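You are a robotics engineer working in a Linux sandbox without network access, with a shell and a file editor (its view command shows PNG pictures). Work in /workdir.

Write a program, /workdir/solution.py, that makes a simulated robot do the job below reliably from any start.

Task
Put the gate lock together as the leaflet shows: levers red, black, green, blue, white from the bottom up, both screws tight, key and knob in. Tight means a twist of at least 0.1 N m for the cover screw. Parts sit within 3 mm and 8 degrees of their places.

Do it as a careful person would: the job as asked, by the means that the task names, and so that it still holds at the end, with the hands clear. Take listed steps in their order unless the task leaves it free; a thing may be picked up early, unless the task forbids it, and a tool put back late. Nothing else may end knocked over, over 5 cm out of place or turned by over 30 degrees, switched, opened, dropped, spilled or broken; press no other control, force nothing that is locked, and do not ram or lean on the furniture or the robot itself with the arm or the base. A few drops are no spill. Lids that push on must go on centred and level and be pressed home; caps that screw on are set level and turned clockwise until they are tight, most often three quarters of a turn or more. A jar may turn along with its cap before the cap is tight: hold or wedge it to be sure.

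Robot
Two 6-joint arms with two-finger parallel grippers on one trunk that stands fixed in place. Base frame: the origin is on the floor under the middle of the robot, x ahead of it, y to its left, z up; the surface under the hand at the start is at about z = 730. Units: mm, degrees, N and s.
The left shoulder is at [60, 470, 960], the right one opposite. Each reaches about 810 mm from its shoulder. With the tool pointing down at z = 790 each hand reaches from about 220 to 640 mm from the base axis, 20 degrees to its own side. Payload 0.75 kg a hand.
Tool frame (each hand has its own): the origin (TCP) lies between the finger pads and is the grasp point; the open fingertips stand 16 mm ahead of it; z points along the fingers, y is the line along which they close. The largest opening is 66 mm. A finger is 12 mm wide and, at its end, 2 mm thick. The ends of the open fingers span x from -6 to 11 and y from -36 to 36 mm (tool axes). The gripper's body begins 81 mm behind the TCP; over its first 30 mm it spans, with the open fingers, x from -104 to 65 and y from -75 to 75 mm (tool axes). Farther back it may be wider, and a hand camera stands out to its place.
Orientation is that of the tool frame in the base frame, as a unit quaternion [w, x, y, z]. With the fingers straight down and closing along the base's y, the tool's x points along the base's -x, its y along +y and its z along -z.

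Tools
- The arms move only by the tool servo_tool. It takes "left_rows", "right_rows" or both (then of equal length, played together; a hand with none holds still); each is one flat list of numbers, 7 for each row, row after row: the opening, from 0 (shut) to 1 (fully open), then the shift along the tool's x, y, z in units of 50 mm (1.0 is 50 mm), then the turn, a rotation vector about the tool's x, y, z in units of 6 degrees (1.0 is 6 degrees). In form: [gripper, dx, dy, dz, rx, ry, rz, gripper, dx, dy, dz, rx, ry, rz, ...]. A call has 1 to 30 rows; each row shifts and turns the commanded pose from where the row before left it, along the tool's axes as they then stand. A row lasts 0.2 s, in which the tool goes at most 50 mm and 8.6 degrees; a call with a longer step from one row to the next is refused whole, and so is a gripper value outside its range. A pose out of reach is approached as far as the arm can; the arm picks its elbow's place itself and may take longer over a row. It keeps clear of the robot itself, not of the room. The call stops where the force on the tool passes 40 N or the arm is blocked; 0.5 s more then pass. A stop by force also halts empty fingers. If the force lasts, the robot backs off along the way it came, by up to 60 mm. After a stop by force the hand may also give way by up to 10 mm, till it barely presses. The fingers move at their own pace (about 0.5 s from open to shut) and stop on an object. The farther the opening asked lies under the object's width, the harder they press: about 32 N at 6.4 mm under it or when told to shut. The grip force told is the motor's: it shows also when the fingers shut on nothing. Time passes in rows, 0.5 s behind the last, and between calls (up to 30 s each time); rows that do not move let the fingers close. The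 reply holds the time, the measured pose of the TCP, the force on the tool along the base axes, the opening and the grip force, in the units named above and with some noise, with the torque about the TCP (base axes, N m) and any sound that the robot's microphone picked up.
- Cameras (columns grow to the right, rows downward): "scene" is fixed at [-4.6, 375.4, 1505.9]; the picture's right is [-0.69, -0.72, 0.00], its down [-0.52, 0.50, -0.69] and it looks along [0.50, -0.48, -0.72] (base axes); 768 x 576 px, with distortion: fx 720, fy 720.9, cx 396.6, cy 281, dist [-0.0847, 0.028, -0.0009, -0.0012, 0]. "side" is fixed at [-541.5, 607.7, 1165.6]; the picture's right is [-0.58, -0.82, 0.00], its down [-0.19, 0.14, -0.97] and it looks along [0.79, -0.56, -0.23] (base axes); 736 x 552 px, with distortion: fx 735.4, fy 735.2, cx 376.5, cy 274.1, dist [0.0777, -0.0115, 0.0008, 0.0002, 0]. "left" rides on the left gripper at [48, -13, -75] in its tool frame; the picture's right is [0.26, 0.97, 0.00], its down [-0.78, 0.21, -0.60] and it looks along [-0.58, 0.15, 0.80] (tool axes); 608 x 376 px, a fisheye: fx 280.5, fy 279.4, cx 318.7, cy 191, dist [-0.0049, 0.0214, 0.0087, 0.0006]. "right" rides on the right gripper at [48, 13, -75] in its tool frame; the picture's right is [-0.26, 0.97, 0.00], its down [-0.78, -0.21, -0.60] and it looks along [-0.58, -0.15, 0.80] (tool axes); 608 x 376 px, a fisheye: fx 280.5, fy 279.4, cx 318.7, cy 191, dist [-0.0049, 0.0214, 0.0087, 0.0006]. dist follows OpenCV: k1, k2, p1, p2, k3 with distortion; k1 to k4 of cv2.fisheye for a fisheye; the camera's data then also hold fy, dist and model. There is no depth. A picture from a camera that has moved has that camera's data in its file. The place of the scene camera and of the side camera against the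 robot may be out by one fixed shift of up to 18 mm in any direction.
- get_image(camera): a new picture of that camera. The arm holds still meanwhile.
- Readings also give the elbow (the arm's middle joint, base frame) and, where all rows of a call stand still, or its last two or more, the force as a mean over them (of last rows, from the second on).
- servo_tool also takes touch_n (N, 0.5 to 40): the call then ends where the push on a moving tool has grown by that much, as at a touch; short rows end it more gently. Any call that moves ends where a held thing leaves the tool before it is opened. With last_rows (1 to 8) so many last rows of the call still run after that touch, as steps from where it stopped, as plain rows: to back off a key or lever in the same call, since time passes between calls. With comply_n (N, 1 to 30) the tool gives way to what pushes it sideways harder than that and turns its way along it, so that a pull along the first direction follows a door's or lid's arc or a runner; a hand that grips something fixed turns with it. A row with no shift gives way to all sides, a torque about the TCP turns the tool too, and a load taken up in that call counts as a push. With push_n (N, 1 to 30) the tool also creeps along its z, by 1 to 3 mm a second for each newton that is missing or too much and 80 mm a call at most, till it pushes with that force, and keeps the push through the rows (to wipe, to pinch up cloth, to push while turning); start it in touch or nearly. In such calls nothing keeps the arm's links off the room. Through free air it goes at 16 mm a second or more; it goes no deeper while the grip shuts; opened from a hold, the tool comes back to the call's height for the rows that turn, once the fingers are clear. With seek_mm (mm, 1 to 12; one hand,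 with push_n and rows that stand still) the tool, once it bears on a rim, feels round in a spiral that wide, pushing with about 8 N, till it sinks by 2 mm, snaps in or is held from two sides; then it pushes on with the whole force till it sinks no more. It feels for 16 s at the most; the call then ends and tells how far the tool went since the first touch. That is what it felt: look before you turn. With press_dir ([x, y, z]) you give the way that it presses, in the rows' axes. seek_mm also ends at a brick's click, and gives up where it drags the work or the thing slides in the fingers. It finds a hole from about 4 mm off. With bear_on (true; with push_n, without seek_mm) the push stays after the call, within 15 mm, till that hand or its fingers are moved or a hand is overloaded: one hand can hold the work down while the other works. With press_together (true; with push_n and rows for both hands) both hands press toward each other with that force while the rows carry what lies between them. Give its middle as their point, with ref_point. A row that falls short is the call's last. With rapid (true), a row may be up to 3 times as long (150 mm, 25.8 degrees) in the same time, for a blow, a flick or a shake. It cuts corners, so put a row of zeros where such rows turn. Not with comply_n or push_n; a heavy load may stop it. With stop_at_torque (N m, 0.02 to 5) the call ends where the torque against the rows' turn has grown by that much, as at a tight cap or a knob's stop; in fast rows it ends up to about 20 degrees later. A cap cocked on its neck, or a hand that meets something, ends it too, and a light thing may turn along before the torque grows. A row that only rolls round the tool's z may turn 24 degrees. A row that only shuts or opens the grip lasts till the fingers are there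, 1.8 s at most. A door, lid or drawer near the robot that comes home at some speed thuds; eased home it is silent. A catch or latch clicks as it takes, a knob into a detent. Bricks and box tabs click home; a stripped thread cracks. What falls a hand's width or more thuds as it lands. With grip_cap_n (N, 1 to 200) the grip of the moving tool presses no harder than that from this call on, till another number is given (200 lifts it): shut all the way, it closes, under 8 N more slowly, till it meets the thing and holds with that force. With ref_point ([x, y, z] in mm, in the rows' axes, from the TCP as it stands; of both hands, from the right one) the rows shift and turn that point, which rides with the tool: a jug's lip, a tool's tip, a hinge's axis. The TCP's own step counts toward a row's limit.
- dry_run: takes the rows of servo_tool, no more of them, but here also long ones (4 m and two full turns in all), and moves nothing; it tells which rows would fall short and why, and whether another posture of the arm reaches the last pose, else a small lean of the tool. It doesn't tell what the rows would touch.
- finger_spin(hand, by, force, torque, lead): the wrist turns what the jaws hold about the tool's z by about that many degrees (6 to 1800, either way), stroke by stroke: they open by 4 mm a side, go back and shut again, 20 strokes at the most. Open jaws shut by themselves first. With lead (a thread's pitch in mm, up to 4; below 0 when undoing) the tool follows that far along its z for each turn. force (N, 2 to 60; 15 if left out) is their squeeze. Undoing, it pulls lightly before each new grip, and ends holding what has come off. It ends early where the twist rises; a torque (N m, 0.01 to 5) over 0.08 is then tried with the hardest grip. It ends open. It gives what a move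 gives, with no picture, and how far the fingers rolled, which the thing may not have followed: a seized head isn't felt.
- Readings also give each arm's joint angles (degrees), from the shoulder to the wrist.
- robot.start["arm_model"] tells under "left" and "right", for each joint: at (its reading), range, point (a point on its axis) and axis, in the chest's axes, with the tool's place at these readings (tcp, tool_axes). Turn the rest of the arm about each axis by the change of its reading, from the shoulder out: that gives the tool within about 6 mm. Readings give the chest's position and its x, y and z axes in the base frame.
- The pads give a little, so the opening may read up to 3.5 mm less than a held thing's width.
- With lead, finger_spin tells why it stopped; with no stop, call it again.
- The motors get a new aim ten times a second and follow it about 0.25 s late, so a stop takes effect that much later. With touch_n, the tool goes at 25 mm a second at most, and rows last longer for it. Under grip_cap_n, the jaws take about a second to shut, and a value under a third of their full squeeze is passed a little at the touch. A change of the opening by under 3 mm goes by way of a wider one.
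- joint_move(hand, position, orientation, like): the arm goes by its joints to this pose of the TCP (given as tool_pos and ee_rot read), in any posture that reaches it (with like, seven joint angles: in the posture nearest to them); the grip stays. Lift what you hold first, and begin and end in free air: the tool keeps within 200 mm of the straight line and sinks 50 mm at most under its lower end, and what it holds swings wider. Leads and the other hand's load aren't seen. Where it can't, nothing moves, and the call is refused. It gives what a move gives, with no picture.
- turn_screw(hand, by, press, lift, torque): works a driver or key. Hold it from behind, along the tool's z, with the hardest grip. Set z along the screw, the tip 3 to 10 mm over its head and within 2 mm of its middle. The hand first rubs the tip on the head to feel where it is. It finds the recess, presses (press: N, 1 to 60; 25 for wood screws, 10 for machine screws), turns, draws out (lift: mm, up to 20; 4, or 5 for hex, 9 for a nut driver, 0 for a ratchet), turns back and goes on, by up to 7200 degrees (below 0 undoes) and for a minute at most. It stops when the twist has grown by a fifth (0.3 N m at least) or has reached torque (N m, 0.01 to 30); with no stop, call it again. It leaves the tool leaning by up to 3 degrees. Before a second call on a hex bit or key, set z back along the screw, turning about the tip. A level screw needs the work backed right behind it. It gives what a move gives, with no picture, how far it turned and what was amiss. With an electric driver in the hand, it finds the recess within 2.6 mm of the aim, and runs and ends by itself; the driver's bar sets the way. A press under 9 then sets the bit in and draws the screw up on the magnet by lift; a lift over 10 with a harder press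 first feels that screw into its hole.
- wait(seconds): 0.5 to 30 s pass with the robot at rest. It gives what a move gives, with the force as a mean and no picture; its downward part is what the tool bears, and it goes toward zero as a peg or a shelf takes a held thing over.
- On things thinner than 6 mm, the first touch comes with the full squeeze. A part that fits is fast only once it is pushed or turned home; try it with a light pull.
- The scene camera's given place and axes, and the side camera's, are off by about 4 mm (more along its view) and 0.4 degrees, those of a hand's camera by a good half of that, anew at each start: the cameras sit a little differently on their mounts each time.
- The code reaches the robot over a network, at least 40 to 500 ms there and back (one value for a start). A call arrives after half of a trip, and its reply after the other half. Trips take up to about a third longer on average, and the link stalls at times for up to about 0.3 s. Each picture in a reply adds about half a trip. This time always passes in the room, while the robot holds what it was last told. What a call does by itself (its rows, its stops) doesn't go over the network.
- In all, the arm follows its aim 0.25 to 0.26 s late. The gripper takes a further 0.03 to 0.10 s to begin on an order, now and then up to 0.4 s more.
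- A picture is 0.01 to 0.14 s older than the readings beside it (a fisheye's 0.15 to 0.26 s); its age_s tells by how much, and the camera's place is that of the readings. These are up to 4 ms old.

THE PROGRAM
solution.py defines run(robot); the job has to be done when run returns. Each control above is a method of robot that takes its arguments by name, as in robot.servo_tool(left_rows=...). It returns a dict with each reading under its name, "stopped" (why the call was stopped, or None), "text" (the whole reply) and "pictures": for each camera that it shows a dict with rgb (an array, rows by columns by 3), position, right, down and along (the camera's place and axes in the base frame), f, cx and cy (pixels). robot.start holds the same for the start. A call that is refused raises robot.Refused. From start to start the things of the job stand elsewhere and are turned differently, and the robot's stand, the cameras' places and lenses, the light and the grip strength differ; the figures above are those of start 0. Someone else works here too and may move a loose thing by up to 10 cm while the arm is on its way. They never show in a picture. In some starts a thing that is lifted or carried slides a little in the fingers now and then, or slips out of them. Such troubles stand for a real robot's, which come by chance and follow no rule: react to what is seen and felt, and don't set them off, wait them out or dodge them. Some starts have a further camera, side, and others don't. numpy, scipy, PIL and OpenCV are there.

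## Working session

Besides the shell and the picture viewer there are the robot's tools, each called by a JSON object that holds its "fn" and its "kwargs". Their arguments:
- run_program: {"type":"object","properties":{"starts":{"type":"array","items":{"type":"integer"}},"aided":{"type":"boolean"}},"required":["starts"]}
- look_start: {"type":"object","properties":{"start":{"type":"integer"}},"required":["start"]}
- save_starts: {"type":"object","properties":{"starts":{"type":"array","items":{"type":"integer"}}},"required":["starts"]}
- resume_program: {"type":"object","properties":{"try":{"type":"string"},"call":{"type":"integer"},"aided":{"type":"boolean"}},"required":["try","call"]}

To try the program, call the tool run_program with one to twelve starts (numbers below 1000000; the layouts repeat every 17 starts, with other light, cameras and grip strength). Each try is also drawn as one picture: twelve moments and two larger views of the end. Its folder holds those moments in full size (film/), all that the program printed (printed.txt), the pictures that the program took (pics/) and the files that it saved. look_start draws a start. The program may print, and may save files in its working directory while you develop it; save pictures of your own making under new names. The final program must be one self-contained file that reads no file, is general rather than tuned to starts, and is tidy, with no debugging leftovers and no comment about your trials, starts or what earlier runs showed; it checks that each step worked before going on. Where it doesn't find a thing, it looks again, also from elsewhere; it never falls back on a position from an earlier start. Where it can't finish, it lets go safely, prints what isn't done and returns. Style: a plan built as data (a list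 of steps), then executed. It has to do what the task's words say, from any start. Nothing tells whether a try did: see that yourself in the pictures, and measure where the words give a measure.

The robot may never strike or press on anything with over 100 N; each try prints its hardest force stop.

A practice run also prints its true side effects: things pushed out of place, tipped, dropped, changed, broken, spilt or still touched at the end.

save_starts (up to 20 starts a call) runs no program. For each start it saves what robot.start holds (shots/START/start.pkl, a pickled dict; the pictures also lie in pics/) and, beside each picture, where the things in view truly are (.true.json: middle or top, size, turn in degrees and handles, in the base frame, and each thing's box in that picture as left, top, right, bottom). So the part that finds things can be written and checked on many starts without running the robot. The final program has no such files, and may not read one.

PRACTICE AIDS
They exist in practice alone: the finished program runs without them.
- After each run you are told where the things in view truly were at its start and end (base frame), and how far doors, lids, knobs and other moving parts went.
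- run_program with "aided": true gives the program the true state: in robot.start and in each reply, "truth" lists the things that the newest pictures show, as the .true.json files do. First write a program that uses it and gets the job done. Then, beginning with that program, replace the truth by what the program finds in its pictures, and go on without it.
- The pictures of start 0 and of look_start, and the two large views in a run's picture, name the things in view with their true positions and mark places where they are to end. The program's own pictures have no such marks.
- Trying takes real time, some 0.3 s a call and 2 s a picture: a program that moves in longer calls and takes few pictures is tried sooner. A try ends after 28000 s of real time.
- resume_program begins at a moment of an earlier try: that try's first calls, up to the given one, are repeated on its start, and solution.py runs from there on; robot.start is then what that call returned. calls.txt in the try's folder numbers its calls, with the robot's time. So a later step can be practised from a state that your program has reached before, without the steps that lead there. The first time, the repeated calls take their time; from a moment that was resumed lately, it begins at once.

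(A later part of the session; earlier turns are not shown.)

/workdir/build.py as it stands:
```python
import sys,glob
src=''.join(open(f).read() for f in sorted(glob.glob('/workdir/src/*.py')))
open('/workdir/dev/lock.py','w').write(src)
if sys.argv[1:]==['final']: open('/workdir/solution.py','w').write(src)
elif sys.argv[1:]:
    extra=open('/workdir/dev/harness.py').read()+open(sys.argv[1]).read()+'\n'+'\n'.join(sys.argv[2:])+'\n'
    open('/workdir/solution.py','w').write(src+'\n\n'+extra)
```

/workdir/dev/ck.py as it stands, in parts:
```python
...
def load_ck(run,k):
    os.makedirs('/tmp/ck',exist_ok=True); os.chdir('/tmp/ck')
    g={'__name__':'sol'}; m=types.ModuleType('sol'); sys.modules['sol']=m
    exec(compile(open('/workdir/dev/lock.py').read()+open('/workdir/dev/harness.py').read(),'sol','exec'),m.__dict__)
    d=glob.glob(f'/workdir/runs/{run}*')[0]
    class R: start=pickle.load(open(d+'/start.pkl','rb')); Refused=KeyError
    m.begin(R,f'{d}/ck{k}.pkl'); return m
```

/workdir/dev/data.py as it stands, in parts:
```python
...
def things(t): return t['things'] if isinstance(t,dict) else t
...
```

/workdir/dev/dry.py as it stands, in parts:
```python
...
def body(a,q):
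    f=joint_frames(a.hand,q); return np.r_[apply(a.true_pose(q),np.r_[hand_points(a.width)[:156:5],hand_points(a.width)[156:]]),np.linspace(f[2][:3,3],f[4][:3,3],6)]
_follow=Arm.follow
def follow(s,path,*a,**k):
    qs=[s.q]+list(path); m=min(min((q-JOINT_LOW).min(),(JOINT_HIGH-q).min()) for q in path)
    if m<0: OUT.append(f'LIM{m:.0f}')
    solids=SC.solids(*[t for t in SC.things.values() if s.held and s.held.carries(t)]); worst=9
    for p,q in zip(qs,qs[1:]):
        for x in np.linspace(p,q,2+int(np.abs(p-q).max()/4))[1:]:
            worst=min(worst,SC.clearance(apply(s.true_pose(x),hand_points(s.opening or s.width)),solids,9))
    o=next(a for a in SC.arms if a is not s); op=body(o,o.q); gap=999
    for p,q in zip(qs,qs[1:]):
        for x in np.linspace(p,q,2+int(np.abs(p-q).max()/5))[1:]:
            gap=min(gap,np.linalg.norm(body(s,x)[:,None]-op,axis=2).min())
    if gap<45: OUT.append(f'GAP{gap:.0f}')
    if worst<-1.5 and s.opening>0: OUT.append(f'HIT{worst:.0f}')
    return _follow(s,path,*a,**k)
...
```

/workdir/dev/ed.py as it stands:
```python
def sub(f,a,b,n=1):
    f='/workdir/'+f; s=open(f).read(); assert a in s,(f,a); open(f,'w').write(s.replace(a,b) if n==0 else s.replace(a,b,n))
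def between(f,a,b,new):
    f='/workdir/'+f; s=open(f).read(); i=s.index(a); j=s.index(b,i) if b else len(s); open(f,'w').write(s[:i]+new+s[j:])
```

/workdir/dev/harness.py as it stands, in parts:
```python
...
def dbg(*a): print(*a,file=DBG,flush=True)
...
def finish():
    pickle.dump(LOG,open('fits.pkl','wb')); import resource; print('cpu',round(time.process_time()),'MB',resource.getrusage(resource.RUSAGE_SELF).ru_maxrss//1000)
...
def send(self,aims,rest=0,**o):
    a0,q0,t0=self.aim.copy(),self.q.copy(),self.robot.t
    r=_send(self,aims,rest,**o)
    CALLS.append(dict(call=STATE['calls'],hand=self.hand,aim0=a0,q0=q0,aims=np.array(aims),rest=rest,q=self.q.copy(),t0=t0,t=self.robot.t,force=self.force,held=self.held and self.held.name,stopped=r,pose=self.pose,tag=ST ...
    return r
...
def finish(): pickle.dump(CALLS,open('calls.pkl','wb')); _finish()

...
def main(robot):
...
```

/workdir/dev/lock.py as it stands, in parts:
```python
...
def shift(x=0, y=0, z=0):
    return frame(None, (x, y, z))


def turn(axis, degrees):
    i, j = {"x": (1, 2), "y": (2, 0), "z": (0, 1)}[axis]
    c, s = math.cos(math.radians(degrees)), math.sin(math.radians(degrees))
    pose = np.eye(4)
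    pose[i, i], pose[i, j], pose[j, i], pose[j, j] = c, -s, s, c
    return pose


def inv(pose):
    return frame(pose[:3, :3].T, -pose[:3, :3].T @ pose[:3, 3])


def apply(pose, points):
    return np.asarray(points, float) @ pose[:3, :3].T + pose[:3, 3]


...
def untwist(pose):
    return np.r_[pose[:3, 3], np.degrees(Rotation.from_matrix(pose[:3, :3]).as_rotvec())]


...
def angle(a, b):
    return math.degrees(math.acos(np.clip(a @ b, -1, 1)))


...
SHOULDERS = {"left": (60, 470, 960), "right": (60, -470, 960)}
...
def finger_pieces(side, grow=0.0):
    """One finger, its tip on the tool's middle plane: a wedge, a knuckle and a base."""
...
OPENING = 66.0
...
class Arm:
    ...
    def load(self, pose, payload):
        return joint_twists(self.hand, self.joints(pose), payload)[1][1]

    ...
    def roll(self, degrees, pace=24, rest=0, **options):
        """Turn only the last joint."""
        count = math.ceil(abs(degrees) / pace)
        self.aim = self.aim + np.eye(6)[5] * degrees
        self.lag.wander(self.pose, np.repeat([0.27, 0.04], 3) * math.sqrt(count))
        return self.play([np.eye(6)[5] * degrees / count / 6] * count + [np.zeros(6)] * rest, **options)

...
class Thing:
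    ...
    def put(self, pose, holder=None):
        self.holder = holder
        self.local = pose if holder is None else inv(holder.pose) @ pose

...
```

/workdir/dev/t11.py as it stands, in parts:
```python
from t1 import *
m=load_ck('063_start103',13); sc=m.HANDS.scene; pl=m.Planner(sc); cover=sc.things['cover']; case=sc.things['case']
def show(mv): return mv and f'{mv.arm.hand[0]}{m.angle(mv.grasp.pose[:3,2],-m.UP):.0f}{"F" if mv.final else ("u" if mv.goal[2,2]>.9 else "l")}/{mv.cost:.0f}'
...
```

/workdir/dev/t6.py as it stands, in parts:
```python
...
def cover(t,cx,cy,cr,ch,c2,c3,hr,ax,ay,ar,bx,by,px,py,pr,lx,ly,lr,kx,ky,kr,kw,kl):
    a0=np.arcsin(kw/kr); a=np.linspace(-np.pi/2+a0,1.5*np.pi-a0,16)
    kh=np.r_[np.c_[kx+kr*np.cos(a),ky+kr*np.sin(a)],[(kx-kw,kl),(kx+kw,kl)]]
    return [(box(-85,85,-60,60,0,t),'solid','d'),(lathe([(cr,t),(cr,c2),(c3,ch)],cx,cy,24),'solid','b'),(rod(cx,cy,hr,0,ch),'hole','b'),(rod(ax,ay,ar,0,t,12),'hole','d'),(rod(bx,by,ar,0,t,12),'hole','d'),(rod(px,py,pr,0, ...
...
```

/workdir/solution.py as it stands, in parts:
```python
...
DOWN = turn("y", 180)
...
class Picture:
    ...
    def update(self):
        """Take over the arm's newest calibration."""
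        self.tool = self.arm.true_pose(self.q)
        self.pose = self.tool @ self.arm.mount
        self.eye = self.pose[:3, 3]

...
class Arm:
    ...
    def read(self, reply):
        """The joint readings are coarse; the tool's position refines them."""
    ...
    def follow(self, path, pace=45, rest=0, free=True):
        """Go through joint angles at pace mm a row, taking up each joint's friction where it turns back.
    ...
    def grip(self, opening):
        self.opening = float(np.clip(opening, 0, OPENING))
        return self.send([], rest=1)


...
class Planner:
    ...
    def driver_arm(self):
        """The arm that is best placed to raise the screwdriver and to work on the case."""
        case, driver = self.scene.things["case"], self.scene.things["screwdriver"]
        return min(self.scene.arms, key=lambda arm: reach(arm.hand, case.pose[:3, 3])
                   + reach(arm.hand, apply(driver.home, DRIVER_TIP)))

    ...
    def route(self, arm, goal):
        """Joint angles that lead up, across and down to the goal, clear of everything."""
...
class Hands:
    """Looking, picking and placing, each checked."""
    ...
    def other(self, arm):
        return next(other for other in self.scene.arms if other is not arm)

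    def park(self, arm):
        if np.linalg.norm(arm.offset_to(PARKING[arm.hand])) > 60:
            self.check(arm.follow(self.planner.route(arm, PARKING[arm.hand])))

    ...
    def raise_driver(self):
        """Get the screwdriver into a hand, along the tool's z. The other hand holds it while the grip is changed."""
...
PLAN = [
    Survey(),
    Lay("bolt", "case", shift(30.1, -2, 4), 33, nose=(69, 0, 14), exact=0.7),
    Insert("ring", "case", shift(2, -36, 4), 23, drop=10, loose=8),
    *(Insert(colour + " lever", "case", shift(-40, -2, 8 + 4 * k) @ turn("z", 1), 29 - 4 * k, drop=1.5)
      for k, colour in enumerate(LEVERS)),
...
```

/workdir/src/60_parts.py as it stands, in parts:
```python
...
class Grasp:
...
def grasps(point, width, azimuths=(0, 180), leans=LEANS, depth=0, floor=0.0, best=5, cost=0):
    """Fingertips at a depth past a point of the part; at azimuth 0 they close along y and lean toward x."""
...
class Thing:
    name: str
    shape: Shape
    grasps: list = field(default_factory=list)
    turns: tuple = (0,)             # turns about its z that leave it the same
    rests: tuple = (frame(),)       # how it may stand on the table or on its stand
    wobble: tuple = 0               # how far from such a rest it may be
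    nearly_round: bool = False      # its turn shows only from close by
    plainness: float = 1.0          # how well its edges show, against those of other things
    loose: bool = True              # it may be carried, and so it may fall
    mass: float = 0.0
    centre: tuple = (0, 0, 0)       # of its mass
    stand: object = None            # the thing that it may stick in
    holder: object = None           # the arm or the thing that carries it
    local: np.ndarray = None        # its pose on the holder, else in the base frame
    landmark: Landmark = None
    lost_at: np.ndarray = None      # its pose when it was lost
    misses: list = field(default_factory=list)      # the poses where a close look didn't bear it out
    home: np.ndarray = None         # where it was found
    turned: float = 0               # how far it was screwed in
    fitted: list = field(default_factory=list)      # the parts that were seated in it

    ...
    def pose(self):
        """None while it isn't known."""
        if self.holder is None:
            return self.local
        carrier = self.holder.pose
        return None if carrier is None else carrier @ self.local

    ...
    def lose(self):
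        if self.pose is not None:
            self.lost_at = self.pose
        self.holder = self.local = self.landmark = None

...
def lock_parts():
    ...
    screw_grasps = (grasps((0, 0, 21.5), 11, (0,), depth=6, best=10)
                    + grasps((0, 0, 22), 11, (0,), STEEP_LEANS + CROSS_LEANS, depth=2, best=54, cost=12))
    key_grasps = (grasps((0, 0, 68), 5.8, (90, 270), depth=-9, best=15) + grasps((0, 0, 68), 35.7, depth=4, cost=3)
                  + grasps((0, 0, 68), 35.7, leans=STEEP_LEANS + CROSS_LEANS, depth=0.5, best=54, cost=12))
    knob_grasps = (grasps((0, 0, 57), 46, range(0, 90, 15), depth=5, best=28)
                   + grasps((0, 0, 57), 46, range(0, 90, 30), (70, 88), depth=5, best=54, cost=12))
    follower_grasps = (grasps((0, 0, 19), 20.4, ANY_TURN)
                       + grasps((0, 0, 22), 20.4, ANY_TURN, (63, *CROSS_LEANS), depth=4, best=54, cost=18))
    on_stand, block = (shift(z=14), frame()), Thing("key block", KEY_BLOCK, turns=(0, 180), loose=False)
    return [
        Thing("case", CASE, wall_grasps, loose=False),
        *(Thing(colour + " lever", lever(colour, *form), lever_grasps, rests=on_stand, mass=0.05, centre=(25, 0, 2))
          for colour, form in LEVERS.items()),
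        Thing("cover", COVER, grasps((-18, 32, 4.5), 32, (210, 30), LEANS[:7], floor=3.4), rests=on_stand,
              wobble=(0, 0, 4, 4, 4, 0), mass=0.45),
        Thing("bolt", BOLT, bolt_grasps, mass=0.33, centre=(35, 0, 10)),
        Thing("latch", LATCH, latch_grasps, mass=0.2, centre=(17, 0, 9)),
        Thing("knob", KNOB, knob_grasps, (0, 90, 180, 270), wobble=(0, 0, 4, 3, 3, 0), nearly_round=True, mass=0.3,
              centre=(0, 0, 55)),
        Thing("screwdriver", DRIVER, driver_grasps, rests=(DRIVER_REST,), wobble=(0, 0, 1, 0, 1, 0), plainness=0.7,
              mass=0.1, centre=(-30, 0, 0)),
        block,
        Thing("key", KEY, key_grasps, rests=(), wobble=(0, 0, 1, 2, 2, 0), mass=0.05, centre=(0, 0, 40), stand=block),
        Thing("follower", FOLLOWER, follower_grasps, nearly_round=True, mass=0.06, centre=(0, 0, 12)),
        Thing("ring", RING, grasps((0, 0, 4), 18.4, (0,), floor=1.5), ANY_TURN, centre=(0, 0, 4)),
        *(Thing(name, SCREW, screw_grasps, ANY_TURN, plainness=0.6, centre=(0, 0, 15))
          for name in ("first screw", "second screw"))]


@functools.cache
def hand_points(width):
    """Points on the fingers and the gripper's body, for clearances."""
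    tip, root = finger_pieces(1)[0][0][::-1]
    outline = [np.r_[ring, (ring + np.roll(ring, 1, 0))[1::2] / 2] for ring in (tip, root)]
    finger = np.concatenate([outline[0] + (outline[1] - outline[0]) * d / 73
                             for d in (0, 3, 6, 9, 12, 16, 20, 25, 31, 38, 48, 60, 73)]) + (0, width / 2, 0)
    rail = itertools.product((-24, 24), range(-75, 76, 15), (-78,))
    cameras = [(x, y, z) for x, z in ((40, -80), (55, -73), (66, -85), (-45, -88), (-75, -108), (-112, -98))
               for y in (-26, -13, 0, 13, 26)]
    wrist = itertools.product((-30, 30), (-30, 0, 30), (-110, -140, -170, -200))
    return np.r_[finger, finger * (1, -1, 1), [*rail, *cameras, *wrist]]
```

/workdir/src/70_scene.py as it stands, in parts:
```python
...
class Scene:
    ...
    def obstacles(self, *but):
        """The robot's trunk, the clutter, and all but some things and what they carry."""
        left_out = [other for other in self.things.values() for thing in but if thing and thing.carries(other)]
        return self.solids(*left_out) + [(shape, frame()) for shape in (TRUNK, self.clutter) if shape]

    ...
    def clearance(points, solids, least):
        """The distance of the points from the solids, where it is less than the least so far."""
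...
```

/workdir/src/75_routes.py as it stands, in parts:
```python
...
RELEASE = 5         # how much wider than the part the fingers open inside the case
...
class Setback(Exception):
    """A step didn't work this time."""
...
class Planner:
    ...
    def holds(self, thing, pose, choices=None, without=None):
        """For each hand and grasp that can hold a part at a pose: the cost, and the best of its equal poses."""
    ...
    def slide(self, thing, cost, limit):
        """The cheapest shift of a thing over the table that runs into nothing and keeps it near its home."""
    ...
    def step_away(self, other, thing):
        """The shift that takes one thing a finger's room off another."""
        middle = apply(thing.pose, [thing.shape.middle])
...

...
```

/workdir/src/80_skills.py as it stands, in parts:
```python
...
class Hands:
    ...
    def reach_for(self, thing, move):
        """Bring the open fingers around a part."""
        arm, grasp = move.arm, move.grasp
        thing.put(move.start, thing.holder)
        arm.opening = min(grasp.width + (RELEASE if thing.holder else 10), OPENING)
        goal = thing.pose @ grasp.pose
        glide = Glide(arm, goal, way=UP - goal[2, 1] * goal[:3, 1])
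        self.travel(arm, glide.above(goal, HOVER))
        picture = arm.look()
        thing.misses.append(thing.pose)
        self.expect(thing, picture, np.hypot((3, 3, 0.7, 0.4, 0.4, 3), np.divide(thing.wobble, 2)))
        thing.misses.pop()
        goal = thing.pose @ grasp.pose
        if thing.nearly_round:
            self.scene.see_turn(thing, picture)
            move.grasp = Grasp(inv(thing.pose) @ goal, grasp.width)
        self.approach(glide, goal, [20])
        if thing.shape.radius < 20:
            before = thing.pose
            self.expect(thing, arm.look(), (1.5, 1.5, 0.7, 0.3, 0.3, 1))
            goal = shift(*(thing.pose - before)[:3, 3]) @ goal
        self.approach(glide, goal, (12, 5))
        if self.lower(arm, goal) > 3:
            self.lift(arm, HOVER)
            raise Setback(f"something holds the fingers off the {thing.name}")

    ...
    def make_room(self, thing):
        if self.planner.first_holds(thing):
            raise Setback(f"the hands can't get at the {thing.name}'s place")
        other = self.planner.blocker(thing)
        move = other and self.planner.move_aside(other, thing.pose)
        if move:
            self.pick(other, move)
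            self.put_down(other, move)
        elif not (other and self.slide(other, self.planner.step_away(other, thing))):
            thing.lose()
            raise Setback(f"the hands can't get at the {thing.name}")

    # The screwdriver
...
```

```bash
cd /workdir/dev; python3 - <<'E'
import pickle
s=pickle.load(open('/workdir/shots/13/start.pkl','rb'))
m=s['arm_model']['right']
for k in m: print(k,m[k])
E
grep -n "JOINT_HIGH\|JOINT_LOW" kin.py | head; python3 - <<'E'
import pickle,glob,numpy as np
best=[]
for f in glob.glob('/workdir/runs/06*/calls.pkl')+glob.glob('/workdir/runs/05*/calls.pkl'):
    try: C=pickle.load(open(f,'rb'))
    except Exception as e: continue
    if C:
        q=np.array([c['q'] for c in C]); best.append((q[:,1].max().round(1),q[:,2].min().round(1),f.split('/')[3]))
print(sorted(best)[-8:]); print(sorted(best,key=lambda b:b[1])[:5])
E
```

```text
at [51.16, 11.97, 0.0, 78.97, 0.14, 90.01, 50.89]
range [[-175.0, 175.0], [-104.0, 70.0], [0.0, 0.0], [2.0, 178.0], [-175.0, 175.0], [-105.0, 126.0], [-175.0, 175.0]]
point [[60.0, -470.0, -48.0], [60.0, -470.0, 0.0], [60.0, -470.0, 0.0], [135.6, -376.2, 281.1], [261.0, -220.4, 277.9], [323.7, -142.5, 276.2], [322.4, -143.7, 171.5]]
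axis [[0.0, 0.0, 1.0], [-0.7789, 0.6272, 0.0], [0.0, 0.0, 0.0], [-0.7789, 0.6272, 0.0], [0.6271, 0.7788, -0.0164], [-0.7789, 0.6272, 0.0024], [-0.0122, -0.0114, -0.9999]]
slides [False, False, False, False, False, False, False]
tcp [321.3, -144.8, 76.5]
tool_axes [[-0.9999, -0.0038, 0.0114], [-0.0039, 0.9999, -0.0113], [-0.0114, -0.0114, -0.9999]]
[(np.float64(66.8), np.float64(29.2), '063_start102'), (np.float64(66.8), np.float64(34.1), '063_start97'), (np.float64(67.1), np.float64(34.5), '061_start88'), (np.float64(67.2), np.float64(32.4), '063_start108'), (np.float64(67.3), np.float64(28.9), '061_start91'), (np.float64(67.5), np.float64(32.5), '063_start94'), (np.float64(70.7), np.float64(15.7), '061_start86'), (np.float64(71.5), np.float64(19.2), '061_start85')]
[(np.float64(70.7), np.float64(15.7), '061_start86'), (np.float64(56.0), np.float64(19.0), '054_start69'), (np.float64(71.5), np.float64(19.2), '061_start85'), (np.float64(56.0), np.float64(20.4), '055_start69'), (np.float64(58.5), np.float64(21.3), '057_start69')]
```

```bash
cd /workdir/dev; cp -r ../src src_bak8; cat ed.py; cat > e9.py <<'E'
from ed import *
P='../src/60_parts.py'; R='../src/75_routes.py'; K='../src/80_skills.py'
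E
sed -n 1,30p t1.py; grep -n hand_points ../src/*.py
```

```text
def sub(f,a,b,n=1):
    f='/workdir/'+f; s=open(f).read(); assert a in s,(f,a); open(f,'w').write(s.replace(a,b) if n==0 else s.replace(a,b,n))
def between(f,a,b,new):
    f='/workdir/'+f; s=open(f).read(); i=s.index(a); j=s.index(b,i) if b else len(s); open(f,'w').write(s[:i]+new+s[j:])
import sys,json,glob,time,cv2,numpy as np
from ck import load_ck
def pics(m,run,ids):
    d=glob.glob(f'/workdir/runs/{run}*')[0]; out=[]
    calls=[int(l.split()[0]) for l in open(d+'/calls.txt') if 'get_image' in l]
    files=sorted((f for f in glob.glob(d+'/pics/*.json') if '/000_' not in f),key=lambda f:int(f.split('/')[-1].split('_')[0]))
    for i in [c for c in calls if c>ids][:3]:
        f=files[calls.index(i)]; data=json.load(open(f)); data['rgb']=cv2.imread(f[:-4]+'png')[...,::-1].copy()
        for k in('position','right','down','along','dist'): data[k]=np.array(data[k])
        a=m.HANDS.arms[f.split('_')[-1][:-5]]; a.q=m.inverse(a.hand,a.camera_pose(data)@m.inv(a.given_mount)); a.width=66
        out.append(m.Picture(a,data))
    return out
def draw(m,P,shape,poses):
    ims=[]
    for p in P:
        im=p.rgb.copy()
        for T,col in zip(poses,((0,255,0),(255,0,0),(0,0,255))):
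            for u in p.outline(shape,T,p.fingers())[1]: im[int(u[1]+.5),int(u[0]+.5)]=col
        ims.append(im)
    return np.hstack(ims)
if __name__=='__main__':
    rows=[]
    import pickle
    for run,k,name,call in [('061_start86',1,'bolt',35),('061_start90',1,'bolt',47),('061_start90',11,'cover',366),('061_start92',11,'cover',322)]:
        m=load_ck(run,k); sc=m.HANDS.scene; t=sc.things[name]
        C=[c for c in pickle.load(open(f'/workdir/runs/{run}/calls.pkl','rb')) if c['call']==call][0]
        L=[e for e in pickle.load(open(f'/workdir/runs/{run}/fits.pkl','rb')) if e['call']<call-1 and e['name']==name.upper()][-1]
        last=C['pose']@m.inv(L['tool'])@L['fit']
        t.lose(); t.lost_at=last; P=pics(m,run,call); t0=time.process_time()
        T=m.Tumble(t,P,sc.solids(),sc.clutter); pr=T.proposals()
../src/60_parts.py:139:def hand_points(width):
../src/75_routes.py:39:        points = apply(raised(tool, 1.5), hand_points(grasp.width + RELEASE))
../src/75_routes.py:181:            points = np.concatenate([apply(place, hand_points(OPENING)) for place in (pose, back)])
../src/75_routes.py:191:        side, own = np.sign(SHOULDERS[giver.hand][1]), apply(inv(thing.local), hand_points(giver.width + 20))
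../src/75_routes.py:193:            other = apply(grasp.pose, hand_points(grasp.width + 20))
../src/75_routes.py:214:        points = hand_points(arm.width)[::3]
```

```bash
cd /workdir/dev; cat > e9.py <<'E'
from ed import *
P='src/60_parts.py'; R='src/75_routes.py'; K='src/80_skills.py'
between(P,'@functools.cache\ndef hand_points',None,'''@functools.cache
def hand_points(hand, width):
    """Points on the fingers and the gripper's body, for clearances."""
    tip, root = finger_pieces(1)[0][0][::-1]
    outline = [np.r_[ring, (ring + np.roll(ring, 1, 0))[1::2] / 2] for ring in (tip, root)]
    finger = np.concatenate([outline[0] + (outline[1] - outline[0]) * d / 73
                             for d in (0, 3, 6, 9, 12, 16, 20, 25, 31, 38, 48, 60, 73)]) + (0, width / 2, 0)
    rail = itertools.product((-24, 24), range(-75, 76, 15), (-78,))
    camera = [(x, -y * np.sign(SHOULDERS[hand][1]), z) for x, z in ((40, -80), (55, -73), (66, -85)) for y in (0, 13, 26)]
    bracket = [(x, y, z) for x, z in ((-45, -88), (-75, -108), (-112, -98)) for y in range(-26, 27, 13)]
    wrist = itertools.product((-30, 30), (-30, 0, 30), (-110, -140, -170, -200))
    return np.r_[finger, finger * (1, -1, 1), [*rail, *camera, *bracket, *wrist]]
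''')
sub(R,'hand_points(grasp.width + RELEASE)','hand_points(arm.hand, grasp.width + RELEASE)')
sub(R,'hand_points(OPENING)','hand_points(arm.hand, OPENING)')
sub(R,'''        side, own = np.sign(SHOULDERS[giver.hand][1]), apply(inv(thing.local), hand_points(giver.width + 20))
''','''        side, own = np.sign(SHOULDERS[giver.hand][1]), apply(inv(thing.local), hand_points(giver.hand, giver.width + 20))
''')
sub(R,'hand_points(grasp.width + 20)','hand_points(taker.hand, grasp.width + 20)')
sub(R,'hand_points(arm.width)[::3]','hand_points(arm.hand, arm.width)[::3]')
sub(P,'''    turns: tuple = (0,)  ''','''    turns: tuple = (0,)  ''')
sub(P,'''    stand: object = None            # the thing that it may stick in
''','''    spare_grasps: list = field(default_factory=list)        # for when the hands can't get at it otherwise
    stand: object = None            # the thing that it may stick in
''')
sub(P,'''    on_stand, block =''','''    by_the_rim = [Grasp(turn("z", azimuth) @ shift(6, 0, 1.3) @ turn("x", slant) @ grasp.pose, 18.4, 10, leeway=1.5)
                  for azimuth, slant in itertools.product((0, 5, 10), (-7, 7))
                  for grasp in grasps((0, 0, 0), 18.4, (0,), range(26, 46, 2), floor=1)]
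    on_stand, block =''')
sub(P,'''ANY_TURN, centre=(0, 0, 4)),''','''ANY_TURN, centre=(0, 0, 4),
              spare_grasps=by_the_rim),''')
sub(K,'''        elif not (other and self.slide(other, self.planner.step_away(other, thing))):
            thing.lose()
            raise Setback(f"the hands can't get at the {thing.name}")
''','''        elif other and self.slide(other, self.planner.step_away(other, thing)):
            return
        elif thing.spare_grasps:
            thing.grasps, thing.spare_grasps = thing.grasps + thing.spare_grasps, []
        else:
            thing.lose()
            raise Setback(f"the hands can't get at the {thing.name}")
''')
sub(K,'(RELEASE if thing.holder else 10), OPENING)','(RELEASE if thing.holder or grasp.leeway else 10), OPENING)')
sub(K,'''        if thing.shape.radius < 20:
            before''','''        if thing.shape.radius < 20 and not grasp.leeway:
            before''')
E
python3 e9.py; sed -i 's/hand_points(a.width)/hand_points(a.hand,a.width)/g; s/hand_points(s.opening or s.width)/hand_points(s.hand,s.opening or s.width)/' dry.py; cd ..; python3 build.py; cd dev; OMP_NUM_THREADS=1 timeout 250 python3 dry.py 13,11
```

```text
13 bol:r10/3 rin:r37/16 red:l35/5 bla:l35/7 gre:l35/5 blu:l35/5 whi:l35/5>HIT-2 lat:r10/3 fol:l14/1>r14/1 Dr:drag20 cov:r14/4>drag24 fir:r21/2 sec:l21/1>r0/1 Ru:r0@558 Ru:r0@429 Ti:view250l35>r0@558>q-158 Ti:view250l35>r0@429>q-158 Pu: key:r35/3 kno:r21/1 Wi: {'calls': 479, 'rows': 1855, 'looks': 122} 50
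11 bol:r10/3 rin:drag48>r0/1 red:l28/3 bla:l21/5 gre:l28/3 blu:l21/4 whi:l21/3>HIT-2 lat:r10/5 fol:l28/6 Dr:drag24 cov:r0/2 fir:r7/1 sec:l42/6 Ru:r0@560 Ru:r0@405 Ti:view250l35>r0@560>q-61 Ti:view250l35>r0@405>q-31 Pu: key:r14/1 kno:r21/1 Wi: {'calls': 459, 'rows': 1775, 'looks': 117} 14
```

```bash
cd /workdir/dev; cat ck.py; cat > t12.py <<'E'
from t1 import *
m=load_ck('063_start103',13); sc=m.HANDS.scene; pl=m.Planner(sc); cover=sc.things['cover']; case=sc.things['case']
name,att,goal=('key',m.turn('y',90),cover.pose@m.shift(2,-36,-16))
t=sc.things[name]
def s(h): return [(k[0].hand[0],round(m.angle(k[1].pose[:3,2],-m.UP)),round(k[1].width),round(v[0])) for k,v in h.items()]
print(m.untwist(cover.pose)); print('goal',s(pl.holds(t,goal)))
for xy in ((255,17),(450,60),(600,100),(400,-100)):
    for yaw in (228,288,348,48,108,168):
        a=m.turn('z',yaw)@att@m.shift(*-t.shape.middle); p=m.shift(*xy,730-m.apply(a,t.shape.corners)[:,2].min())@a
        t.put(p); print(xy,yaw,round(sc.clearance(m.apply(p,t.shape.corners),sc.obstacles(t),30)),s(pl.holds(t,p)))
E
OMP_NUM_THREADS=1 timeout 250 python3 t12.py
```

```text
'''load a checkpoint offline'''
import sys,os,pickle,types,glob
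def load_ck(run,k):
    os.makedirs('/tmp/ck',exist_ok=True); os.chdir('/tmp/ck')
    g={'__name__':'sol'}; m=types.ModuleType('sol'); sys.modules['sol']=m
    exec(compile(open('/workdir/dev/lock.py').read()+open('/workdir/dev/harness.py').read(),'sol','exec'),m.__dict__)
    d=glob.glob(f'/workdir/runs/{run}*')[0]
    class R: start=pickle.load(open(d+'/start.pkl','rb')); Refused=KeyError
    m.begin(R,f'{d}/ck{k}.pkl'); return m
[ 371.8  -101.26  758.61    0.18    0.1   -84.97]
goal [('r', 7, 6, 1), ('r', 14, 6, 1), ('r', 0, 6, 1), ('r', 21, 6, 1), ('r', 28, 6, 1), ('r', 10, 6, 1), ('r', 35, 6, 1), ('r', 0, 6, 1), ('r', 7, 6, 1), ('r', 14, 6, 1), ('r', 21, 6, 1), ('r', 28, 6, 2), ('r', 10, 6, 2), ('r', 42, 6, 2), ('r', 35, 6, 2), ('r', 20, 6, 2), ('r', 0, 36, 2), ('r', 7, 36, 2), ('r', 10, 36, 2), ('r', 14, 36, 2), ('r', 20, 6, 2), ('r', 21, 36, 2), ('l', 21, 36, 2), ('r', 42, 6, 2), ('r', 20, 36, 3), ('l', 28, 36, 3), ('r', 49, 6, 3), ('r', 28, 36, 3), ('r', 10, 36, 3), ('r', 0, 36, 3), ('r', 7, 36, 3), ('r', 14, 36, 3), ('l', 35, 36, 3), ('r', 20, 36, 3), ('r', 21, 36, 3), ('r', 35, 36, 3), ('r', 28, 36, 3), ('r', 56, 6, 4), ('l', 20, 36, 4), ('r', 35, 36, 4), ('l', 42, 36, 4), ('r', 42, 36, 4), ('r', 49, 6, 5), ('r', 42, 36, 5), ('l', 49, 36, 6), ('r', 49, 36, 6), ('l', 35, 36, 7), ('l', 45, 36, 7), ('l', 56, 36, 7), ('r', 35, 36, 7), ('r', 45, 36, 7), ('r', 56, 36, 7), ('l', 54, 36, 7), ('r', 54, 36, 8), ('r', 35, 36, 8), ('r', 63, 36, 8), ('r', 21, 36, 8), ('l', 21, 36, 8), ('r', 45, 36, 8), ('r', 21, 36, 9), ('r', 49, 36, 9), ('r', 82, 36, 10)]
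(255, 17) 228 -7 []
(255, 17) 288 -4 []
(255, 17) 348 1 []
(255, 17) 48 -6 [('l', 56, 36, 6), ('l', 54, 36, 7), ('l', 45, 36, 7), ('l', 63, 36, 7), ('l', 82, 36, 8), ('r', 82, 36, 8), ('r', 100, 36, 10), ('l', 100, 36, 10)]
(255, 17) 108 -4 []
(255, 17) 168 10 [('r', 100, 36, 12), ('l', 100, 36, 12)]
(450, 60) 228 -1 [('l', 82, 36, 8), ('r', 56, 36, 10), ('l', 100, 36, 10), ('l', 118, 36, 16)]
(450, 60) 288 11 [('l', 100, 36, 11)]
(450, 60) 348 -1 []
(450, 60) 48 -1 []
(450, 60) 108 18 [('l', 45, 36, 7), ('l', 56, 36, 7), ('l', 54, 36, 7), ('l', 63, 36, 7), ('l', 82, 36, 8), ('l', 100, 36, 11)]
(450, 60) 168 -1 [('l', 56, 36, 7), ('l', 45, 36, 7), ('l', 54, 36, 7), ('l', 63, 36, 7), ('l', 82, 36, 8), ('l', 100, 36, 11)]
(600, 100) 228 -1 []
(600, 100) 288 9 []
(600, 100) 348 -1 []
(600, 100) 48 -1 []
(600, 100) 108 4 []
(600, 100) 168 -1 []
(400, -100) 228 -31 []
(400, -100) 288 -31 []
(400, -100) 348 -31 []
(400, -100) 48 -31 []
(400, -100) 108 -31 []
(400, -100) 168 -31 []
```

```bash
cd /workdir/runs; grep -l "slip\|left the\|no longer" */dbg.txt | head -30; grep -h -B6 -A1 "!! servo_tool.*\(slip\|left the\|no longer\|out of the\)" 06[1-3]*/dbg.txt | cut -c1-220 | head -90
```

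```text
030_start1/dbg.txt
031_start1/dbg.txt
043_start21/dbg.txt
045_start34/dbg.txt
046_start55/dbg.txt
046_start56/dbg.txt
046_start60/dbg.txt
048_start69/dbg.txt
061_start86/dbg.txt
061_start90/dbg.txt
061_start92/dbg.txt
063_start103/dbg.txt
063_start97/dbg.txt
   #2 c31 BOLT 0.61/563 [ 0.05 -0.12 -0.46 -0.74 -0.14  0.2 ]
   #3 c31 BOLT 0.61/575 [ 0.08 -0.07 -0.57 -1.31 -0.09  0.2 ]
  move right lean 10 w 25 cost 1.0 True [ 361.29 -249.    773.8 ] [407.88 -94.25 734.  ]
   #4 c34 BOLT 0.13/29 [-0.69  0.11  0.14  0.02 -0.24  0.42]
   #5 c34 BOLT 0.26/59 [-0.99  0.65 -1.68  1.26  6.77  8.52]
  SETBACK 34 the bolt doesn't show between the fingers
  !! servo_tool 35 stopped in row 1 (right hand): the held thing left the tool; the commanded pose is now the measured one ["right joints allow a turn about the tool's z of: [210.0, -130.0]", 'stopped in row 1 (right han
  find bolt False False
--
  MOVED dead bolt [415.0, -100.0, 760.0] [411.0, -88.0, 763.0] -96.0 -95.0
  MOVED brass ward ring [372.0, -68.0, 738.0] [366.0, -56.0, 744.0] 93.0 95.0
   #82 c242 red lever 0.29/298 [-0.65  0.33 -2.73  0.11 -6.58 -0.21]
   #83 c242 red lever 0.38/399 [ -0.6    0.31  -4.43  -1.96 -12.5    0.16]
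  SETBACK 242 the red lever doesn't show between the fingers
  move left lean 4 w 30 cost 0.4 False [384.73  -1.09 767.67] [352.64  96.53 730.  ]
  !! servo_tool 244 stopped in row 6 (left hand): the held thing left the tool; the commanded pose is now the measured one ["left joints allow a turn about the tool's z of: [160.0, -190.0]", 'stopped in row 6 (left hand)
  SETBACK 244 stopped in row 6 (left hand): the held thing left the tool; the commanded pose is now the measured one
--
  lower [-0.3  -0.5   0.15] [0.8 1.3 1.2]
  reach [-0.3  -0.5   0.15]
  grip right 0 -> 25.4 33.2
   #2 c29 BOLT 0.23/53 [-0.24  1.03 -0.15  0.04  0.29  2.51]
   #3 c29 BOLT 0.59/137 [ -6.92   1.1    5.3    0.29 -18.7    2.76]
  move right lean 39 w 25 cost 0.8 True [ 377.6  -337.36  778.05] [ 398.59 -161.38  734.  ]
  !! servo_tool 30 stopped in row 1 (right hand): the held thing left the tool; the commanded pose is now the measured one ["right joints allow a turn about the tool's z of: [230.0, -120.0]", 'stopped in row 1 (right han
  SETBACK 30 stopped in row 1 (right hand): the held thing left the tool; the commanded pose is now the measured one
--
  lower [-0.47 -0.34  0.6 ] [ 0.4 -0.5  1.9]
  reach [-0.47 -0.34  0.6 ]
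  grip right 0 -> 25.7 32.9
   #9 c46 BOLT 0.74/739 [ 1.02 -0.28  0.02  0.58 -0.3   0.07]
   #10 c46 BOLT 0.75/751 [ 1.06 -0.28  0.02  1.04 -0.34  0.15]
  move right lean 21 w 25 cost 0.7 True [ 376.58 -348.04  772.34] [ 398.59 -161.38  734.  ]
  !! servo_tool 47 stopped in row 7 (right hand): the held thing left the tool; the commanded pose is now the measured one ["right joints allow a turn about the tool's z of: [210.0, -130.0]", 'stopped in row 7 (right han
  SETBACK 47 stopped in row 7 (right hand): the held thing left the tool; the commanded pose is now the measured one
--
   #205 c361 COVER 0.65/593 [ 0.2  -0.27  0.34  1.4  -3.41  1.92]
  move right lean 4 w 32 cost 0.8 True [ 501.42 -396.22  786.89] [ 396.87 -129.43  759.31]
   #206 c364 COVER 0.64/591 [ 0.1   0.07 -0.31  0.3  -0.    0.32]
   #207 c364 COVER 0.64/591 [ 0.14  0.11 -0.43  0.39  0.08  0.37]
   #208 c364 CASE 0.77/813 [-0.21 -0.62 -0.46 -0.11 -0.06 -0.16]
   #209 c364 CASE 0.77/813 [-0.21 -0.63 -0.45 -0.11 -0.07 -0.17]
  !! servo_tool 366 stopped in row 1 (right hand): the held thing left the tool; the commanded pose is now the measured one ["right joints allow a turn about the tool's z of: [250.0, -90.0]", 'stopped in row 1 (right han
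  SETBACK 366 stopped in row 1 (right hand): the held thing left the tool; the commanded pose is now the measured one
--
  lower [0.08 0.15 0.81] [-2.8 -0.7 -0.1]
  reach [0.08 0.15 0.81]
  grip right 0 -> 31.3 30.2
   #174 c321 COVER 0.56/489 [-1.71 -0.29  0.44  1.98 -5.02  2.15]
   #175 c321 COVER 0.59/518 [-1.75 -0.35  0.57  2.04 -5.08  2.33]
  move right lean 9 w 32 cost 1.6 True [ 571.15 -393.07  788.6 ] [ 396.92 -100.27  758.93]
  !! servo_tool 322 stopped in row 27 (right hand): the held thing left the tool; the commanded pose is now the measured one ["right joints allow a turn about the tool's z of: [190.0, -160.0]", 'stopped in row 27 (right 
  SETBACK 322 stopped in row 27 (right hand): the held thing left the tool; the commanded pose is now the measured one
--
   #217 c355 SCREW 0.00/0 [ 0.  0.  0. -0. -0. -0.]
   #218 c355 SCREW 0.01/1 [-0.01  0.01 -0.01 -0.03 -0.01  0.01]
   #219 c355 SCREW 0.06/11 [ 3.64  0.01  9.6  -0.21  0.81  0.04]
   #220 c355 SCREW 0.00/0 [-0.  0.  0. -0.  0. -0.]
   #221 c355 SCREW 0.00/0 [-0.  0.  0. -0.  0. -0.]
  SETBACK 355 the second screw doesn't show between the fingers
  !! servo_tool 356 stopped in row 1 (right hand): the held thing left the tool; the commanded pose is now the measured one ["left joints allow a turn about the tool's z of: [180.0, -160.0]", 'stopped in row 1 (right han
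  best second screw 0.32 [252.  12. 730.   0.   0.   0.]
--
   #228 c423 SCREW 0.51/46 [-1.17 -0.32 -0.08  0.   -0.01  0.  ]
   #229 c423 SCREW 0.52/46 [-1.22 -0.34 -0.01  0.   -0.    0.09]
  approach 5 [ 0.32 -0.16 -0.49] [0.1  0.13 0.26]
  lower [-0.16 -0.13  0.3 ] [-1.7 -4.   0.4]
  reach [-0.16 -0.13  0.3 ]
  grip right 0 -> 9.1 33.2
  !! servo_tool 428 stopped in row 5 (right hand): the held thing left the tool; the commanded pose is now the measured one ["right joints allow a turn about the tool's z of: [150.0, -190.0]", 'stopped in row 5 (right ha
  SETBACK 428 stopped in row 5 (right hand): the held thing left the tool; the commanded pose is now the measured one
--
   #201 c325 COVER 0.12/125 [10.91 -0.15 -0.17  2.48 -5.07 -4.47]
   #202 c325 COVER 0.08/57 [ 0.37 -0.09  1.36  0.98  0.96 -0.45]
   #203 c325 COVER 0.24/133 [-4.58  0.22 -5.54  0.48 -9.48 -3.67]
   #204 c325 COVER 0.10/106 [ 1.15 -0.13 -0.33  0.02  1.6  -0.95]
   #205 c325 COVER 0.12/128 [ 2.25  0.03  1.79  0.48  5.68 -0.36]
  SETBACK 325 the cover doesn't show between the fingers
  !! servo_tool 326 stopped in row 1 (right hand): the held thing left the tool; the commanded pose is now the measured one ["left joints allow a turn about the tool's z of: [180.0, -170.0]", 'stopped in row 1 (right han
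  best cover 0.68 [ 558.   -364.    744.      0.      0.     97.85]
```

```bash
cd /workdir/runs; for d in 030_start1 031_start1 043_start21 045_start34 046_start55 046_start56 046_start60 048_start69 061_start86 061_start90 061_start92 063_start103 063_start97; do echo == $d; awk '/^STEP/{s=$0} /!! servo_tool.*left the tool/{print s; print "   " substr($0,1,70)}' $d/dbg.txt | cut -c1-90; done
```

```text
== 030_start1

     !! servo_tool 190 stopped in row 9 (left hand): the held thing left 
== 031_start1

     !! servo_tool 253 stopped in row 1 (left hand): the held thing left 
== 043_start21
STEP 9 put the follower in call 248 t 331.6
     !! servo_tool 285 stopped in row 11 (left hand): the held thing left
== 045_start34
STEP 15 tighten the second screw call 695 t 1117.1
     !! servo_tool 820 stopped in row 2 (right hand): the held thing left
STEP 15 tighten the second screw call 695 t 1117.1
     !! servo_tool 940 stopped in row 2 (right hand): the held thing left
== 046_start55
STEP 15 tighten the second screw call 454 t 623.2
     !! servo_tool 527 stopped in row 4 (right hand): the held thing left
STEP 17 put the knob in call 622 t 846.4
     !! servo_tool 977 stopped in row 5 (right hand): the held thing left
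== 046_start56
STEP 13 tighten the first screw call 395 t 620.4
     !! servo_tool 435 stopped in row 7 (right hand): the held thing left
STEP 13 tighten the first screw call 395 t 620.4
     !! servo_tool 478 stopped in row 6 (right hand): the held thing left
== 046_start60
STEP 13 tighten the first screw call 406 t 538.5
     !! servo_tool 478 stopped in row 6 (right hand): the held thing left
STEP 13 tighten the first screw call 406 t 538.5
     !! servo_tool 489 stopped in row 5 (right hand): the held thing left
STEP 15 tighten the second screw call 1422 t 1860.3
     !! servo_tool 1483 stopped in row 6 (right hand): the held thing lef
STEP 15 tighten the second screw call 1422 t 1860.3
     !! servo_tool 1494 stopped in row 5 (right hand): the held thing lef
STEP 15 tighten the second screw call 1422 t 1860.3
     !! servo_tool 1505 stopped in row 6 (right hand): the held thing lef
STEP 15 tighten the second screw call 1422 t 1860.3
     !! servo_tool 1516 stopped in row 6 (right hand): the held thing lef
== 048_start69
STEP 14 tighten the first screw call 132 t 228.4 wall 170
     !! servo_tool 143 stopped in row 1 (right hand): the held thing left
== 061_start86
STEP 1 put the bolt in call 20 t 41.0 wall 298
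     !! servo_tool 35 stopped in row 1 (right hand): the held thing left 
STEP 3 put the red lever in call 100 t 241.2 wall 548
     !! servo_tool 244 stopped in row 6 (left hand): the held thing left 
== 061_start90
STEP 1 put the bolt in call 20 t 31.4 wall 289
     !! servo_tool 30 stopped in row 1 (right hand): the held thing left 
STEP 1 put the bolt in call 20 t 31.4 wall 289
     !! servo_tool 47 stopped in row 7 (right hand): the held thing left 
STEP 11 put the cover in call 352 t 471.3 wall 1063
     !! servo_tool 366 stopped in row 1 (right hand): the held thing left
== 061_start92
STEP 11 put the cover in call 312 t 421.0 wall 948
     !! servo_tool 322 stopped in row 27 (right hand): the held thing lef
== 063_start103
STEP 13 put the second screw in call 344 t 447.3 wall 1484
     !! servo_tool 356 stopped in row 1 (right hand): the held thing left
STEP 13 put the second screw in call 344 t 447.3 wall 1484
     !! servo_tool 428 stopped in row 5 (right hand): the held thing left
== 063_start97
STEP 11 put the cover in call 316 t 449.8 wall 1306
     !! servo_tool 326 stopped in row 1 (right hand): the held thing left
```

```bash
cd /workdir/dev; cat > x1.py <<'E'
class DriverTest:
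    def __str__(s): return 'driver test'
    def run(s,h): h.raise_driver(); h.travel(h.planner.driver_arm(),shift(380,-250,1000)@DOWN)
PLAN.append(DriverTest())
VARIANTS=[
 ([0,1,2,3,4,8],{'ring':'lift','red lever':'mid','black lever':'hover','latch':'lift'}),
 ([0,10,11,12,13,19,20],{'first screw':'lift','second screw':'mid','key':'lift','knob':'lift'}),
 ([0,1,2,3,8,9],{'bolt':'mid','ring':'mid','red lever':'lift','follower':'mid'}),
 ([0,10,11,12,19,20],{'cover':'mid','first screw':'mid','key':'mid','knob':'mid'}),
 ([0,3,8,9,21,18],{'red lever':'lift','latch':'mid','follower':'lift','screwdriver':'lift'}),
 ([0,10,11,12,19,20,21,18],{'first screw':'hover','key':'lift','knob':'lift','screwdriver':'mid'})]
L13=([0,2,3,4],{'red lever':'lift','black lever':'mid'})
DROPS={}
def drop(h,arm):
    dbg('  DROP',arm.held.name,DROPS.pop(arm.held.name),arm.held.pose[:3,3]); arm.grip(arm.held_width+12); arm.send([],rest=2); arm.grip(0); raise Setback('dropped')
_lift=Hands.lift
def lift(s,arm,height):
    _lift(s,arm,height)
    if arm.held is not None and DROPS.get(arm.held.name)=='lift': drop(s,arm)
Hands.lift=lift
_travel=Hands.travel
def travel(s,arm,goal):
    mode=arm.held is not None and DROPS.get(arm.held.name)
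    if mode=='mid':
        s.park(s.other(arm)); r=s.planner.route(arm,goal); k=int(np.argmax([np.abs(a-b)[:2].max()+abs(a-b)[0]*3 for a,b in zip(r,r[1:])]))
        arm.follow(r[:k+1]+[r[k]+0.4*(r[k+1]-r[k])]); arm.came_from=arm.pose; drop(s,arm)
    _travel(s,arm,goal)
    if mode=='hover': drop(s,arm)
Hands.travel=travel
def run(robot):
    global STEPS
    t=robot.start['truth']; t=t['things'] if isinstance(t,dict) else t
    if any(x['name']=='gate key' and abs(x['centre'][0]-575)<3 and abs(x['centre'][1]+30)<3 for x in t): v=L13
    else:
        for k in range(99):
            try: os.mkdir(f'/workdir/dev/lockdir/{k}'); break
            except FileExistsError: pass
        v=VARIANTS[k%len(VARIANTS)]
    STEPS=v[0]; DROPS.update(v[1]); print(v)
    try: main(robot)
    except Setback as e: print('setback',e)
    except Timeout: print('TIMEOUT',STATE['calls'])
    except Exception: print(traceback.format_exc())
    finish()
E
rm -rf lockdir; mkdir lockdir; cd ..; python3 build.py dev/x1.py "LIMIT=26" "FAILS=9" "ATTEMPTS=5"; python3 -c "
import ast;ast.parse(open('solution.py').read())"; grep -n "'spare\|spare_gr" dev/harness.py; rm -f STOP; python3 -c "print([(s,s%17) for s in range(109,125)])"
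```

```text
[(109, 7), (110, 8), (111, 9), (112, 10), (113, 11), (114, 12), (115, 13), (116, 14), (117, 15), (118, 16), (119, 0), (120, 1), (121, 2), (122, 3), (123, 4), (124, 5)]
```

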